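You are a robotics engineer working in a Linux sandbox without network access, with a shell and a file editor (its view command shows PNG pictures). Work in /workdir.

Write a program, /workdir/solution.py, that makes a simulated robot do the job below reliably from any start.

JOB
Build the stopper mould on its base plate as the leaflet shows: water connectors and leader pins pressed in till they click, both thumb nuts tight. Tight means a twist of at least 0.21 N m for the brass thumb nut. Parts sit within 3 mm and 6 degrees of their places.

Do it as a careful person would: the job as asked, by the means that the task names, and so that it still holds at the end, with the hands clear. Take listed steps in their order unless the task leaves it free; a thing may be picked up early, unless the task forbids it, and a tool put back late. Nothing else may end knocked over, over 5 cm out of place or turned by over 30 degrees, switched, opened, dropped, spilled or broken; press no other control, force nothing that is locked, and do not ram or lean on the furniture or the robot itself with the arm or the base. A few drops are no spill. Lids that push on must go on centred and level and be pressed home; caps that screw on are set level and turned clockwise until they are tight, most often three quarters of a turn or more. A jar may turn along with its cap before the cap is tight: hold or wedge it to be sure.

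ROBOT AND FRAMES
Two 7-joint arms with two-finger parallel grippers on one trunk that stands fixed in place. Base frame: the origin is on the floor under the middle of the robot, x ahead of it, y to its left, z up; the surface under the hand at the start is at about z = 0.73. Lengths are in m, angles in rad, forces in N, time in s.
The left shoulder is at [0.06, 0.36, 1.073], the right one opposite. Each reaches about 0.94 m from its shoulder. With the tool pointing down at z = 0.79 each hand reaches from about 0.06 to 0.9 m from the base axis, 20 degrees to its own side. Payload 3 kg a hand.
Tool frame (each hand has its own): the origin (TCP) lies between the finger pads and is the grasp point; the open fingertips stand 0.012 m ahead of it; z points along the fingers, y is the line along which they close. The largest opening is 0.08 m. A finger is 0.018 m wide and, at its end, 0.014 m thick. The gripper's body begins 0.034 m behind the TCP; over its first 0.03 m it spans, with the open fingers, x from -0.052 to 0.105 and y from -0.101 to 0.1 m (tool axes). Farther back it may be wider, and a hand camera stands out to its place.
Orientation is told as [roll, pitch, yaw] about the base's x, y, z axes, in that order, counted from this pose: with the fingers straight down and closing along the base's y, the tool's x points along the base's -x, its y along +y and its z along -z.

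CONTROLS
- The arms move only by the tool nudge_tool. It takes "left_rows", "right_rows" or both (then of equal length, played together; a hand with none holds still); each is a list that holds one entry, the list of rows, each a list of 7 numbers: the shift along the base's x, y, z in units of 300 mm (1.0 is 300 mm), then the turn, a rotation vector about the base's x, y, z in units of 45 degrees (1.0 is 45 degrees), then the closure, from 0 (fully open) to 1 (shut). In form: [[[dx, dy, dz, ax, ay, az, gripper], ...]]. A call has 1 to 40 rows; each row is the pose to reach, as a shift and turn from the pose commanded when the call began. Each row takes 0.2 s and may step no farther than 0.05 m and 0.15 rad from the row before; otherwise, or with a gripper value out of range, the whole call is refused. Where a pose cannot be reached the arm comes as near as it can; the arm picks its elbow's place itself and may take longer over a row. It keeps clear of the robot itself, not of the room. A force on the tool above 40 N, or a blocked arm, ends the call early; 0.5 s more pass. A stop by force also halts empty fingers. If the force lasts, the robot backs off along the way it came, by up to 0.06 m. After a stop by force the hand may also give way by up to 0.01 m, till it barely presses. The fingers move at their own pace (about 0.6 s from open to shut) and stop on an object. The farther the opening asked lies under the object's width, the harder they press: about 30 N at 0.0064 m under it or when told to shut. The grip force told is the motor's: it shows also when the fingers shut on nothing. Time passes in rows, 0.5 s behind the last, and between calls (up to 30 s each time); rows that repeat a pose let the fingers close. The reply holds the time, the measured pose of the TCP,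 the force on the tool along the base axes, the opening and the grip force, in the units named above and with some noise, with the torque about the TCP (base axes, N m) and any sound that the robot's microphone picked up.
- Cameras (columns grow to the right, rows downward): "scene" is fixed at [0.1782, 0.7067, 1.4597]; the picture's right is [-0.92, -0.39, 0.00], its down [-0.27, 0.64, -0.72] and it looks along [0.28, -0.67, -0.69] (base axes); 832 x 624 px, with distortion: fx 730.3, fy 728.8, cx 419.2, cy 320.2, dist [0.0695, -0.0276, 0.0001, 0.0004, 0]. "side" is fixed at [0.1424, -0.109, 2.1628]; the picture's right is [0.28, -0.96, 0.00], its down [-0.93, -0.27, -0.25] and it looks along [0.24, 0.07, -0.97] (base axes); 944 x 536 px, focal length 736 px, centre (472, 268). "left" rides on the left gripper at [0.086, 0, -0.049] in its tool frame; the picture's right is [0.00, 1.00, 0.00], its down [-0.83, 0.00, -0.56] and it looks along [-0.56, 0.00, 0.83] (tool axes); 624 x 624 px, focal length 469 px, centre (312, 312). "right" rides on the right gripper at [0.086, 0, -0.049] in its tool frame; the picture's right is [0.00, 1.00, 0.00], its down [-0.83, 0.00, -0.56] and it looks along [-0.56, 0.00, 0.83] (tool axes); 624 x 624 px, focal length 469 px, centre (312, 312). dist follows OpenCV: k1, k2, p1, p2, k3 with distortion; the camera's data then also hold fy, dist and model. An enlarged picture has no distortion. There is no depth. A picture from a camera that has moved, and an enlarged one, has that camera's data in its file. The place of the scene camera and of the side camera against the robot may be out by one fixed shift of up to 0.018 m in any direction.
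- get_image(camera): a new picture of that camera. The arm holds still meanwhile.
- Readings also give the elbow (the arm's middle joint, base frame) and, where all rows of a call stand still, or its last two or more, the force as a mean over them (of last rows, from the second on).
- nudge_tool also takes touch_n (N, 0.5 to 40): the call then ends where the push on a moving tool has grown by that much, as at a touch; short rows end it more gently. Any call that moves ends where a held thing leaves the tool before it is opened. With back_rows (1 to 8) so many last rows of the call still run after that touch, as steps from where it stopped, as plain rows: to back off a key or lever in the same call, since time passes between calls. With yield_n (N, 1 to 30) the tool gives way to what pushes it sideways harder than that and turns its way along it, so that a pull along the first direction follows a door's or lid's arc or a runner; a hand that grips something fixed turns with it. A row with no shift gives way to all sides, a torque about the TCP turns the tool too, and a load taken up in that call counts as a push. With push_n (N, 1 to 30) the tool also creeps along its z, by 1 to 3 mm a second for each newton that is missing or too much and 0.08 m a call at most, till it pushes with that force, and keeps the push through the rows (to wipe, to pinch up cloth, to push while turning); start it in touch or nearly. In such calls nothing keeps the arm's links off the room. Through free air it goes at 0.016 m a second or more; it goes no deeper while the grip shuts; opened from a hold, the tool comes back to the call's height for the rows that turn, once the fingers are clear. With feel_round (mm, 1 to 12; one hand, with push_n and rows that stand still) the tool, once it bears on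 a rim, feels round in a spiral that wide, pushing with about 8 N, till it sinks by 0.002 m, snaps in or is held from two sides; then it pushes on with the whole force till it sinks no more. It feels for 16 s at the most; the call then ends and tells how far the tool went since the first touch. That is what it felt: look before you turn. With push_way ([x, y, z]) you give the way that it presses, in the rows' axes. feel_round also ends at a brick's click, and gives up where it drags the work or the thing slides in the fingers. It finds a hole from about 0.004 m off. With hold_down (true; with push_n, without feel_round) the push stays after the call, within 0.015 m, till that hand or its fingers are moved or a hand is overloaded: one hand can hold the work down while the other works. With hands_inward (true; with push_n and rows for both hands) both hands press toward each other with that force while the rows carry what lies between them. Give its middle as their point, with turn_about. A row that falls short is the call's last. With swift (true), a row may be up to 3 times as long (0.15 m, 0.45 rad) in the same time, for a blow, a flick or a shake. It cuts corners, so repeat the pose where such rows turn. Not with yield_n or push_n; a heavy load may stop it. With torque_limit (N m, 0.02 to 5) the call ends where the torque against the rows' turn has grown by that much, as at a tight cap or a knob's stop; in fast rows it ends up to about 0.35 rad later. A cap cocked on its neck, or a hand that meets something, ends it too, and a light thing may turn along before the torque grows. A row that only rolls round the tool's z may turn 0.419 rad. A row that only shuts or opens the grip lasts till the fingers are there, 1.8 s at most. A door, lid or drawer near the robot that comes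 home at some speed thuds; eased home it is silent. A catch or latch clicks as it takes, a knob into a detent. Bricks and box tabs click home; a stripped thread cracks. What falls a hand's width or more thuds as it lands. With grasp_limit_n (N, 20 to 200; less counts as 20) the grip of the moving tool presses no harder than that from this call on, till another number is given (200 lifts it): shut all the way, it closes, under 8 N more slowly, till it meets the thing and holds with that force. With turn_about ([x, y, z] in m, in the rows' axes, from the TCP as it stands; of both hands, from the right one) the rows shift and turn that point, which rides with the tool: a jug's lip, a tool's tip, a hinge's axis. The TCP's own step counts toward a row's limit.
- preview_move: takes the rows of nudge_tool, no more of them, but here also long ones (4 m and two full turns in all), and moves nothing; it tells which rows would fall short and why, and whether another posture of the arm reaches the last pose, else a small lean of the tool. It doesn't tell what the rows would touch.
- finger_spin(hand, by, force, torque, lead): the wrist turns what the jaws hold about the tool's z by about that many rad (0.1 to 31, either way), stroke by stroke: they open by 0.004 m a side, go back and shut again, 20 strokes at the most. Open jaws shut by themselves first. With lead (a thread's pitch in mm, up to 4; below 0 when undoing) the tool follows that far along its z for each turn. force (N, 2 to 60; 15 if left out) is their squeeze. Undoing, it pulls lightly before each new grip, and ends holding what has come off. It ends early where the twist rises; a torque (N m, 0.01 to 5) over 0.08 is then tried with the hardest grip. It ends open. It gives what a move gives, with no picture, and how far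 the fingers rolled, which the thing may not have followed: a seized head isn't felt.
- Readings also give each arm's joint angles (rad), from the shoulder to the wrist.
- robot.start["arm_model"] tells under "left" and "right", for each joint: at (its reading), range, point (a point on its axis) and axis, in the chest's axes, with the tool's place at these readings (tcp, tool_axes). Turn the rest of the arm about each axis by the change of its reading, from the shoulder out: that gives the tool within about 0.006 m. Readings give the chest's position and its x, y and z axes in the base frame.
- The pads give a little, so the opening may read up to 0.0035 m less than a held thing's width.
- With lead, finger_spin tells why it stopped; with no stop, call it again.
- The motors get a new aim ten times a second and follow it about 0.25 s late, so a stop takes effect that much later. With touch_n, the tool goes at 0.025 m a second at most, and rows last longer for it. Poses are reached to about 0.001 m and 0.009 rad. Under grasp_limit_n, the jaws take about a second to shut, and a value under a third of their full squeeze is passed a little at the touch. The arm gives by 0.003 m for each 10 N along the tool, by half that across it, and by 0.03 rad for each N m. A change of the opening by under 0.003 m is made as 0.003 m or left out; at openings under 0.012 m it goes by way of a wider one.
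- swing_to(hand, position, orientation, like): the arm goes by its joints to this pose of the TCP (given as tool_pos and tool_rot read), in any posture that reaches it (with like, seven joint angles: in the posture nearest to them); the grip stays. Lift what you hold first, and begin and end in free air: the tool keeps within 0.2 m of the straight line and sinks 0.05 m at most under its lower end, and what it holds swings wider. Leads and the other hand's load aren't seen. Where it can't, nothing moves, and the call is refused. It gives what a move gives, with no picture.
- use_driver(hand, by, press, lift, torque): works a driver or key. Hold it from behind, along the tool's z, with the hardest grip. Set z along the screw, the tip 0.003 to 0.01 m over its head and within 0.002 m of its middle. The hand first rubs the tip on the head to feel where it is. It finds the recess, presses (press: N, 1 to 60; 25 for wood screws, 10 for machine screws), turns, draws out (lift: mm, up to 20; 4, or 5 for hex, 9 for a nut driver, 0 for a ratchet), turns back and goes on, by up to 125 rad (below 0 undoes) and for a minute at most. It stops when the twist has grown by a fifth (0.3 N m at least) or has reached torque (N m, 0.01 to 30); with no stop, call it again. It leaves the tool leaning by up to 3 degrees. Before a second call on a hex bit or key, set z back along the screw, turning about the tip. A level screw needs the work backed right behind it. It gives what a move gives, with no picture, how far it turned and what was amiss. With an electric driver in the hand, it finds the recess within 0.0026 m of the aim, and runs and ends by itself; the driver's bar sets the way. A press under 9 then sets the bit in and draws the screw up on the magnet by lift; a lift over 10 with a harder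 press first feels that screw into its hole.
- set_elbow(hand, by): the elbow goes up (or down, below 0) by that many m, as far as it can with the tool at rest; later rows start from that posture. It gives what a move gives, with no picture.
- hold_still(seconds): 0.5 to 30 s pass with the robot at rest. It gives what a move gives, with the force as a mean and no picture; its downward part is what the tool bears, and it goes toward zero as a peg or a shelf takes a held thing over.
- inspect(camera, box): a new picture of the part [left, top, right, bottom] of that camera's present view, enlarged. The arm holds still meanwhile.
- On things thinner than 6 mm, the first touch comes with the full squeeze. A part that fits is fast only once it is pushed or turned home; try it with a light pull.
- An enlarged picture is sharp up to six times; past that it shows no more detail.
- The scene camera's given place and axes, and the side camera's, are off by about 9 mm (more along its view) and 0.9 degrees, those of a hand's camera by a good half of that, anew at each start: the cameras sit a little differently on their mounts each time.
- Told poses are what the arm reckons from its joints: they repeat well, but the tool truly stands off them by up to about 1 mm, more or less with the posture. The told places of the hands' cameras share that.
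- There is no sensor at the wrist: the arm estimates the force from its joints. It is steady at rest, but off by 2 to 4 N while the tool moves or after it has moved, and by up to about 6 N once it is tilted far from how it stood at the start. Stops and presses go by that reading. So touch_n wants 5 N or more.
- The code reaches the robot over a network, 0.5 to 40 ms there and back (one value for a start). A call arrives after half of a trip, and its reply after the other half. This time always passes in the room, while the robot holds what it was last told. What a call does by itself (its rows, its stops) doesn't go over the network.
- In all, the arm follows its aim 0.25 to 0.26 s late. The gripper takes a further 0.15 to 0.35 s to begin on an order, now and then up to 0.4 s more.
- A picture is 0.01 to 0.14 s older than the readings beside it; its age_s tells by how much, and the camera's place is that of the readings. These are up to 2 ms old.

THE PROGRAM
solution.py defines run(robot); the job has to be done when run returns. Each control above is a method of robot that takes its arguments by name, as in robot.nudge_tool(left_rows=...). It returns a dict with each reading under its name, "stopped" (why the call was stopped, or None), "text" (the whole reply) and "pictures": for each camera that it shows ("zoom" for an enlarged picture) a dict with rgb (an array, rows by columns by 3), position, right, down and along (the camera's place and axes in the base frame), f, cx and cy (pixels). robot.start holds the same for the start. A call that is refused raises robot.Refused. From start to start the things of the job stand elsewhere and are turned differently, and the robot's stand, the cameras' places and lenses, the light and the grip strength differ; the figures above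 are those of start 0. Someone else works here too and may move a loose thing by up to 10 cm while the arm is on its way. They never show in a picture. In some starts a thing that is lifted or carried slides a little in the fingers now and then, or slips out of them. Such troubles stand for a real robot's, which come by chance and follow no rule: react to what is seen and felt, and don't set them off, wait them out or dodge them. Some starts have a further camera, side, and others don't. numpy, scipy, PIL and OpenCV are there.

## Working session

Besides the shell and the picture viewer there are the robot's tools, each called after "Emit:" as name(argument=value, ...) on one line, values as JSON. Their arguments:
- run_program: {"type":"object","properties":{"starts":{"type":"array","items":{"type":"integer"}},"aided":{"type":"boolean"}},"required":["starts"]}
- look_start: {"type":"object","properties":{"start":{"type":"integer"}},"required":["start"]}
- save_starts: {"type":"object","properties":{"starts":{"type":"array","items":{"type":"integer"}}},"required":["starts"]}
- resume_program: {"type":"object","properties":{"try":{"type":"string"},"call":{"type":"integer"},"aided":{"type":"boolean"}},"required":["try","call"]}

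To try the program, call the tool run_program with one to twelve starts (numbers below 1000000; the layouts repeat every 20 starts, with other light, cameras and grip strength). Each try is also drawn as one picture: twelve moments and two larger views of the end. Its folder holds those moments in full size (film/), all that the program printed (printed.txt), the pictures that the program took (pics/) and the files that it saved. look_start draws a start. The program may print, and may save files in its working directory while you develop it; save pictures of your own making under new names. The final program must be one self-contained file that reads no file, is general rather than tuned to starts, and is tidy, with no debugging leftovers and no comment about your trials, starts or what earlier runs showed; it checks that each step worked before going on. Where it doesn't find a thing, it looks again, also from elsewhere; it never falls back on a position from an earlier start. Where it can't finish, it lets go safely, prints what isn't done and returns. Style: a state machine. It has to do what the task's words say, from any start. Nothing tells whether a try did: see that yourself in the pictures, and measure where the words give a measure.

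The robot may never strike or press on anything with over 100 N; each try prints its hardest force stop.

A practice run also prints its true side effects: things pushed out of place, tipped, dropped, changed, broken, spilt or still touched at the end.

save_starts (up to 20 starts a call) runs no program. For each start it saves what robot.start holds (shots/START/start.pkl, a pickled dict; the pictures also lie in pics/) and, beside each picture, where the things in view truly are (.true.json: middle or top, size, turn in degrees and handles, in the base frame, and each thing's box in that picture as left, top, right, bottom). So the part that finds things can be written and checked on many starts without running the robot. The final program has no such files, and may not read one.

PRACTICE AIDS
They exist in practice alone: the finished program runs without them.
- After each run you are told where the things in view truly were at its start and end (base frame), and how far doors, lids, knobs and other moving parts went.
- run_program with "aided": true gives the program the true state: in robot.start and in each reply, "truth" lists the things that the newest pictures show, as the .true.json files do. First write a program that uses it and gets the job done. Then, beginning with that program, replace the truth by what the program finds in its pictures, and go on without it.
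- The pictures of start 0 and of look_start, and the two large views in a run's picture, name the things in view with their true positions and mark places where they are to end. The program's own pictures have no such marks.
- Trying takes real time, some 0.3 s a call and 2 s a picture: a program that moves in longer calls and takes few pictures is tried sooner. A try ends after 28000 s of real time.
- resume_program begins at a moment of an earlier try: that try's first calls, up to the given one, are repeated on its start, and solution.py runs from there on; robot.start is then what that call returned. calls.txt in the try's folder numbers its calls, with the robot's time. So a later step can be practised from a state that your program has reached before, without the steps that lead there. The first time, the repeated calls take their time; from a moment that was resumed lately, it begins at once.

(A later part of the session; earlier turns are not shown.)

Emit:
run_program(starts=[0,1,2,5,15,17], aided=true)

```text
start 0: the program ran to its end; ended at 57 s after 45 calls; force stops 0; side effects: none; picture: runs/006_start0/film.png
truly, at the start (base frame, m): black ejector plate middle [0.41, 0.214, 0.737], turned -101.0 degrees; red retainer plate middle [0.511, 0.266, 0.735], turned -90.0 degrees; silver core plate middle [0.603, 0.326, 0.739], turned 97.0 degrees; blue clamp plate middle [0.7, 0.269, 0.735], turned -94.0 degrees; ejector pin middle [0.69, -0.167, 0.779], turned -90.0 degrees; copper core middle [0.482, -0.194, 0.747], turned -138.0 degrees; ejector pin middle [0.69, -0.212, 0.779], turned -90.0 degrees; copper core middle [0.769, -0.179, 0.747], turned -7.0 degrees; ejector pin middle [0.69, -0.257, 0.779], turned -90.0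 degrees; copper core middle [0.542, -0.253, 0.747], turned 136.0 degrees; yellow return spring middle [0.417, -0.396, 0.742], turned 70.0 degrees; green riser block middle [0.468, 0.401, 0.755], turned 135.0 degrees; yellow return spring middle [0.392, -0.17, 0.742], turned 40.0 degrees; green riser block middle [0.434, 0.104, 0.755], turned 79.0 degrees; black leader pin middle [0.678, 0.073, 0.738], turned 95.0 degrees; brass thumb nut middle [0.642, -0.406, 0.744], turned -106.0 degrees
truly, at the end (base frame, m): black ejector plate middle [0.41, 0.214, 0.737], turned -101.0 degrees; red retainer plate middle [0.511, 0.266, 0.735], turned -90.0 degrees; silver core plate middle [0.603, 0.326, 0.739], turned 97.0 degrees; blue clamp plate middle [0.7, 0.269, 0.735], turned -94.0 degrees; ejector pin middle [0.69, -0.167, 0.779], turned -90.0 degrees; copper core middle [0.482, -0.194, 0.747], turned -138.0 degrees; ejector pin middle [0.69, -0.212, 0.779], turned -90.0 degrees; copper core middle [0.769, -0.179, 0.747], turned -7.0 degrees; ejector pin middle [0.69, -0.257, 0.779], turned -90.0 degrees; copper core middle [0.542, -0.253, 0.747], turned 136.0 degrees; yellow return spring middle [0.417, -0.396, 0.742], turned 70.0 degrees; green riser block middle [0.468, 0.401, 0.755], turned 135.0 degrees; yellow return spring middle [0.392, -0.17, 0.742], turned 40.0 degrees; green riser block middle [0.434, 0.104, 0.755], turned 79.0 degrees; black leader pin middle [0.678, 0.073, 0.738], turned 95.0 degrees; brass thumb nut middle [0.642, -0.406, 0.744], turned -106.0 degrees

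start 1: the program ran to its end; ended at 59 s after 45 calls; force stops 0; side effects: none; picture: runs/006_start1/film.png
truly, at the start (base frame, m): black ejector plate middle [0.255, 0.207, 0.737], turned 71.0 degrees; red retainer plate middle [0.354, 0.262, 0.735], turned -91.0 degrees; silver core plate middle [0.46, 0.313, 0.739], turned -106.0 degrees; blue clamp plate middle [0.58, 0.425, 0.735], turned 86.0 degrees; ejector pin middle [0.54, -0.117, 0.779], turned -90.0 degrees; copper core middle [0.231, -0.339, 0.747], turned 76.0 degrees; ejector pin middle [0.54, -0.162, 0.779], turned -90.0 degrees; copper core middle [0.304, -0.227, 0.747], turned -152.0 degrees; ejector pin middle [0.54, -0.207, 0.779], turned -90.0 degrees; copper core middle [0.346, -0.145, 0.747], turned 137.0 degrees; yellow return spring middle [0.559, 0.166, 0.742], turned -134.0 degrees; green riser block middle [0.423, 0.503, 0.755], turned -124.0 degrees; yellow return spring middle [0.59, -0.115, 0.742], turned 113.0 degrees; green riser block middle [0.309, 0.467, 0.755], turned 119.0 degrees; black leader pin middle [0.388, -0.232, 0.738], turned 117.0 degrees; brass thumb nut middle [0.252, -0.144, 0.744], turned 103.0 degrees
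truly, at the end (base frame, m): black ejector plate middle [0.255, 0.207, 0.737], turned 71.0 degrees; red retainer plate middle [0.354, 0.262, 0.735], turned -91.0 degrees; silver core plate middle [0.46, 0.313, 0.739], turned -106.0 degrees; blue clamp plate middle [0.58, 0.425, 0.735], turned 86.0 degrees; ejector pin middle [0.54, -0.117, 0.779], turned -90.0 degrees; copper core middle [0.231, -0.339, 0.747], turned 76.0 degrees; ejector pin middle [0.54, -0.162, 0.779], turned -90.0 degrees; copper core middle [0.304, -0.227, 0.747], turned -152.0 degrees; ejector pin middle [0.54, -0.207, 0.779], turned -90.0 degrees; copper core middle [0.346, -0.145, 0.747], turned 137.0 degrees; yellow return spring middle [0.559, 0.166, 0.742], turned -134.0 degrees; green riser block middle [0.423, 0.503, 0.755], turned -124.0 degrees; yellow return spring middle [0.59, -0.115, 0.742], turned 113.0 degrees; green riser block middle [0.309, 0.467, 0.755], turned 119.0 degrees; black leader pin middle [0.388, -0.232, 0.738], turned 117.0 degrees; brass thumb nut middle [0.252, -0.144, 0.744], turned 103.0 degrees

start 2: the program ran to its end; ended at 55 s after 45 calls; force stops 0; side effects: none; picture: runs/006_start2/film.png
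truly, at the start (base frame, m): black ejector plate middle [0.405, 0.227, 0.737], turned -91.0 degrees; red retainer plate middle [0.399, 0.031, 0.735], turned -105.0 degrees; silver core plate middle [0.591, 0.253, 0.739], turned -94.0 degrees; blue clamp plate middle [0.772, 0.328, 0.735], turned 155.0 degrees; ejector pin middle [0.69, -0.167, 0.779], turned -90.0 degrees; copper core middle [0.696, -0.048, 0.747], turned -28.0 degrees; ejector pin middle [0.69, -0.212, 0.779], turned -90.0 degrees; copper core middle [0.765, -0.354, 0.747], turned -56.0 degrees; ejector pin middle [0.69, -0.257, 0.779], turned -90.0 degrees; copper core middle [0.423, -0.414, 0.747], turned 133.0 degrees; yellow return spring middle [0.517, -0.185, 0.742], turned 25.0 degrees; green riser block middle [0.511, 0.433, 0.755], turned 168.0 degrees; yellow return spring middle [0.468, -0.072, 0.742], turned -123.0 degrees; green riser block middle [0.509, 0.268, 0.755], turned 86.0 degrees; black leader pin middle [0.548, -0.359, 0.738], turned -11.0 degrees; brass thumb nut middle [0.641, -0.354, 0.744], turned 50.0 degrees
truly, at the end (base frame, m): black ejector plate middle [0.405, 0.227, 0.737], turned -91.0 degrees; red retainer plate middle [0.399, 0.031, 0.735], turned -105.0 degrees; silver core plate middle [0.591, 0.253, 0.739], turned -94.0 degrees; blue clamp plate middle [0.772, 0.328, 0.735], turned 155.0 degrees; ejector pin middle [0.69, -0.167, 0.779], turned -90.0 degrees; copper core middle [0.696, -0.048, 0.747], turned -28.0 degrees; ejector pin middle [0.69, -0.212, 0.779], turned -90.0 degrees; copper core middle [0.765, -0.354, 0.747], turned -56.0 degrees; ejector pin middle [0.69, -0.257, 0.779], turned -90.0 degrees; copper core middle [0.423, -0.414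, 0.747], turned 133.0 degrees; yellow return spring middle [0.517, -0.185, 0.742], turned 25.0 degrees; green riser block middle [0.511, 0.433, 0.755], turned 168.0 degrees; yellow return spring middle [0.468, -0.072, 0.742], turned -123.0 degrees; green riser block middle [0.509, 0.268, 0.755], turned 86.0 degrees; black leader pin middle [0.548, -0.359, 0.738], turned -11.0 degrees; brass thumb nut middle [0.641, -0.354, 0.744], turned 50.0 degrees

start 5: the program ran to its end; ended at 58 s after 45 calls; force stops 0; side effects: none; picture: runs/006_start5/film.png
truly, at the start (base frame, m): black ejector plate middle [0.461, 0.254, 0.737], turned -84.0 degrees; red retainer plate middle [0.75, 0.07, 0.735], turned 38.0 degrees; silver core plate middle [0.65, 0.324, 0.739], turned -90.0 degrees; blue clamp plate middle [0.732, 0.349, 0.735], turned -88.0 degrees; ejector pin middle [0.74, -0.117, 0.779], turned -90.0 degrees; copper core middle [0.435, -0.02, 0.747], turned -144.0 degrees; ejector pin middle [0.74, -0.162, 0.779], turned -90.0 degrees; copper core middle [0.455, 0.081, 0.747], turned 71.0 degrees; ejector pin middle [0.74, -0.207, 0.779], turned -90.0 degrees; copper core middle [0.512, -0.174, 0.747], turned 79.0 degrees; yellow return spring middle [0.697, -0.069, 0.742], turned -57.0 degrees; green riser block middle [0.552, 0.529, 0.755], turned 82.0 degrees; yellow return spring middle [0.48, -0.104, 0.742], turned 48.0 degrees; green riser block middle [0.52, 0.383, 0.755], turned 16.0 degrees; black leader pin middle [0.577, -0.334, 0.738], turned 150.0 degrees; brass thumb nut middle [0.563, -0.124, 0.744], turned -122.0 degrees
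truly, at the end (base frame, m): black ejector plate middle [0.461, 0.254, 0.737], turned -84.0 degrees; red retainer plate middle [0.75, 0.07, 0.735], turned 38.0 degrees; silver core plate middle [0.65, 0.324, 0.739], turned -90.0 degrees; blue clamp plate middle [0.732, 0.349, 0.735], turned -88.0 degrees; ejector pin middle [0.74, -0.117, 0.779], turned -90.0 degrees; copper core middle [0.435, -0.02, 0.747], turned -144.0 degrees; ejector pin middle [0.74, -0.162, 0.779], turned -90.0 degrees; copper core middle [0.455, 0.081, 0.747], turned 71.0 degrees; ejector pin middle [0.74, -0.207, 0.779], turned -90.0 degrees; copper core middle [0.512, -0.174, 0.747], turned 79.0 degrees; yellow return spring middle [0.697, -0.069, 0.742], turned -57.0 degrees; green riser block middle [0.552, 0.529, 0.755], turned 82.0 degrees; yellow return spring middle [0.48, -0.104, 0.742], turned 48.0 degrees; green riser block middle [0.52, 0.383, 0.755], turned 16.0 degrees; black leader pin middle [0.577, -0.334, 0.738], turned 150.0 degrees; brass thumb nut middle [0.563, -0.124, 0.744], turned -122.0 degrees
skip over right 20

start 15: the program ran to its end; ended at 55 s after 45 calls; force stops 0; side effects: none; picture: runs/006_start15/film.png
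truly, at the start (base frame, m): black ejector plate middle [0.265, -0.034, 0.737], turned -46.0 degrees; red retainer plate middle [0.532, 0.014, 0.735], turned 111.0 degrees; silver core plate middle [0.412, 0.353, 0.739], turned 79.0 degrees; blue clamp plate middle [0.607, 0.342, 0.735], turned 20.0 degrees; ejector pin middle [0.54, -0.167, 0.779], turned -90.0 degrees; copper core middle [0.5, 0.162, 0.747], turned 124.0 degrees; ejector pin middle [0.54, -0.212, 0.779], turned -90.0 degrees; copper core middle [0.381, -0.17, 0.747], turned 61.0 degrees; ejector pin middle [0.54, -0.257, 0.779], turned -90.0 degrees; copper core middle [0.36, -0.221, 0.747], turned -137.0 degrees; yellow return spring middle [0.244, 0.144, 0.742], turned -139.0 degrees; green riser block middle [0.302, 0.119, 0.755], turned 169.0 degrees; yellow return spring middle [0.708, -0.209, 0.742], turned -81.0 degrees; green riser block middle [0.324, 0.415, 0.755], turned -178.0 degrees; black leader pin middle [0.574, -0.379, 0.738], turned 179.0 degrees; brass thumb nut middle [0.296, -0.181, 0.744], turned 86.0 degrees
truly, at the end (base frame, m): black ejector plate middle [0.265, -0.034, 0.737], turned -46.0 degrees; red retainer plate middle [0.532, 0.014, 0.735], turned 111.0 degrees; silver core plate middle [0.412, 0.353, 0.739], turned 79.0 degrees; blue clamp plate middle [0.607, 0.342, 0.735], turned 20.0 degrees; ejector pin middle [0.54, -0.167, 0.779], turned -90.0 degrees; copper core middle [0.5, 0.162, 0.747], turned 124.0 degrees; ejector pin middle [0.54, -0.212, 0.779], turned -90.0 degrees; copper core middle [0.381, -0.17, 0.747], turned 61.0 degrees; ejector pin middle [0.54, -0.257, 0.779], turned -90.0 degrees; copper core middle [0.36, -0.221, 0.747],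 turned -137.0 degrees; yellow return spring middle [0.244, 0.144, 0.742], turned -139.0 degrees; green riser block middle [0.302, 0.119, 0.755], turned 169.0 degrees; yellow return spring middle [0.708, -0.209, 0.742], turned -81.0 degrees; green riser block middle [0.324, 0.415, 0.755], turned -178.0 degrees; black leader pin middle [0.574, -0.379, 0.738], turned 179.0 degrees; brass thumb nut middle [0.296, -0.181, 0.744], turned 86.0 degrees

start 17: the program ran to its end; ended at 56 s after 45 calls; force stops 0; side effects: none; picture: runs/006_start17/film.png
truly, at the start (base frame, m): black ejector plate middle [0.353, 0.195, 0.737], turned -70.0 degrees; red retainer plate middle [0.422, 0.41, 0.735], turned -154.0 degrees; silver core plate middle [0.489, 0.205, 0.739], turned -88.0 degrees; blue clamp plate middle [0.65, 0.291, 0.735], turned 130.0 degrees; ejector pin middle [0.59, -0.217, 0.779], turned -90.0 degrees; copper core middle [0.326, -0.153, 0.747], turned -100.0 degrees; ejector pin middle [0.59, -0.262, 0.779], turned -90.0 degrees; copper core middle [0.546, -0.056, 0.747], turned 1.0 degrees; ejector pin middle [0.59, -0.307, 0.779], turned -90.0 degrees; copper core middle [0.376, -0.196, 0.747], turned -153.0 degrees; yellow return spring middle [0.556, 0.107, 0.742], turned -142.0 degrees; green riser block middle [0.32, 0.305, 0.755], turned -90.0 degrees; yellow return spring middle [0.272, -0.063, 0.742], turned -33.0 degrees; green riser block middle [0.41, 0.305, 0.755], turned -90.0 degrees; black leader pin middle [0.323, -0.06, 0.738], turned 74.0 degrees; brass thumb nut middle [0.303, -0.21, 0.744], turned -44.0 degrees
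truly, at the end (base frame, m): black ejector plate middle [0.353, 0.195, 0.737], turned -70.0 degrees; red retainer plate middle [0.422, 0.41, 0.735], turned -154.0 degrees; silver core plate middle [0.489, 0.205, 0.739], turned -88.0 degrees; blue clamp plate middle [0.65, 0.291, 0.735], turned 130.0 degrees; ejector pin middle [0.59, -0.217, 0.779], turned -90.0 degrees; copper core middle [0.326, -0.153, 0.747], turned -100.0 degrees; ejector pin middle [0.59, -0.262, 0.779], turned -90.0 degrees; copper core middle [0.546, -0.056, 0.747], turned 1.0 degrees; ejector pin middle [0.59, -0.307, 0.779], turned -90.0 degrees; copper core middle [0.376, -0.196, 0.747], turned -153.0 degrees; yellow return spring middle [0.556, 0.107, 0.742], turned -142.0 degrees; green riser block middle [0.32, 0.305, 0.755], turned -90.0 degrees; yellow return spring middle [0.272, -0.063, 0.742], turned -33.0 degrees; green riser block middle [0.41, 0.305, 0.755], turned -90.0 degrees; black leader pin middle [0.323, -0.06, 0.738], turned 74.0 degrees; brass thumb nut middle [0.303, -0.21, 0.744], turned -44.0 degrees
```

```bash
cd /workdir; ls runs; tail -n 5 runs/*/printed.txt | tail -30 | cut -c1-200
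```

```text
002_start0
003_start0
004_start0
005_start0
006_start0
006_start1
006_start15
006_start17
006_start2
006_start5
54.8 right p=[5.050e-01 6.000e-04 9.005e-01] e=[0.2 0.6 0.8] w=[ 3. -5.  5.] F=[-1.6, 0.8, -0.8] T=[-0.02, -0.16, 0.21] gw=0.0799 gf=0.0  
55.8 right p=[4.280e-01 4.000e-04 9.126e-01] e=[-0.   0.4 -0. ] w=[ 7. -2.  2.] F=[-0.3, 1.2, -0.3] T=[-0.15, -0.3, 0.14] gw=0.0799 gf=0.0  
59.1 right p=[ 0.4498 -0.4996  1.0804] e=[-0.2  0.4  0.4] w=[5. 0. 4.] F=[0.2, 2.2, 0.4] T=[-0.34, -0.07, 0.01] gw=0.0799 gf=0.1  

==> runs/004_start0/printed.txt <==
88.7 left p=[0.5195 0.2113 1.0936] e=[-0.5 -0.5  1.4] w=[ 3. -1. -4.] F=[-2.1, 2.9, -2.1] T=[-0.4, -0.06, 0.22] gw=0.0799 gf=0.1  
90.1 right p=[ 0.5207 -0.1196  1.0003] e=[0.7 0.4 0.3] w=[-3.  3. -4.] F=[-1.8, 1.2, 0.8] T=[-0.06, -0.3, 0.07] gw=0.0799 gf=0.1  
93.7 right p=[ 0.5208 -0.1204  0.9999] e=[ 0.8 -0.4 -0.1] w=[ 0. -2.  0.] F=[0.5, -1.2, 0.6] T=[0.13, -0.09, -0.06] gw=0.0799 gf=0.1  
95.8 right p=[ 0.5207 -0.1204  0.9999] e=[ 0.7 -0.4 -0.1] w=[ 0. -2.  0.] F=[0.5, -1.2, 0.7] T=[0.14, -0.08, -0.08] gw=0.0164 gf=0.1  
101.6 right p=[ 0.5205 -0.1202  1.0001] e=[ 0.5 -0.2  0.1] w=[ 5.  1. -0.] F=[-0.8, 0.9, 0.5] T=[-0.14, -0.14, 0.08] gw=0.0164 gf=0.2  

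==> runs/005_start0/printed.txt <==
40.0 swing right [-0.3 -0.2 -0.5] [1. 1. 1.] [-0.05  0.    0.05 -0.    0.    0.01 -0.  ] None []
41.3 right p=[ 0.4497 -0.0002  1.0199] e=[-0.3 -0.2 -0.1] w=[1. 1. 1.] F=[-0.4, -0.2, 1.9] T=[-0.2, -0.06, 0.13] gw=0.0176 gf=0.1  
42.8 left p=[0.45   0.0384 1.0522] e=[ 0.  -0.1  0. ] w=[ 1. -3.  2.] F=[-1.1, 1.6, -0.2] T=[-0.14, 0.04, 0.19] gw=0.0239 gf=0.1  
43.8 left p=[0.4503 0.0248 1.0378] e=[ 0.3  0.4 -0.2] w=[ 1. -1.  1.] F=[-1.9, 2.0, 0.5] T=[-0.08, -0.09, 0.35] gw=0.0239 gf=0.1  
44.5 left p=[0.4497 0.0189 1.0328] e=[-0.3 -0.5 -0.3] w=[ 1. -1.  1.] F=[-2.4, 2.2, 0.0] T=[-0.1, -0.11, 0.4] gw=0.0239 gf=0.2  

==> runs/006_start0/printed.txt <==

==> runs/006_start1/printed.txt <==

==> runs/006_start15/printed.txt <==

==> runs/006_start17/printed.txt <==

==> runs/006_start2/printed.txt <==

==> runs/006_start5/printed.txt <==
skip over right 20
```

```bash
cd /workdir
python3 - <<'E'
import pickle,cv2,numpy as np
rows=[]
for s in (1,15,17):
    L=pickle.load(open(f'/workdir/runs/006_start{s}/log.pkl','rb'))['views']
    l=[c for c in L if c['tag']=='survey']
    rows.append(np.hstack([cv2.resize(l[i]['rgb'][::-1,::-1,::-1],(400,400),interpolation=cv2.INTER_AREA) for i in (2,0,3,4,6)]))
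cv2.imwrite('/workdir/v/m1.png',np.vstack(rows))
E
```

```text
(no output)
```

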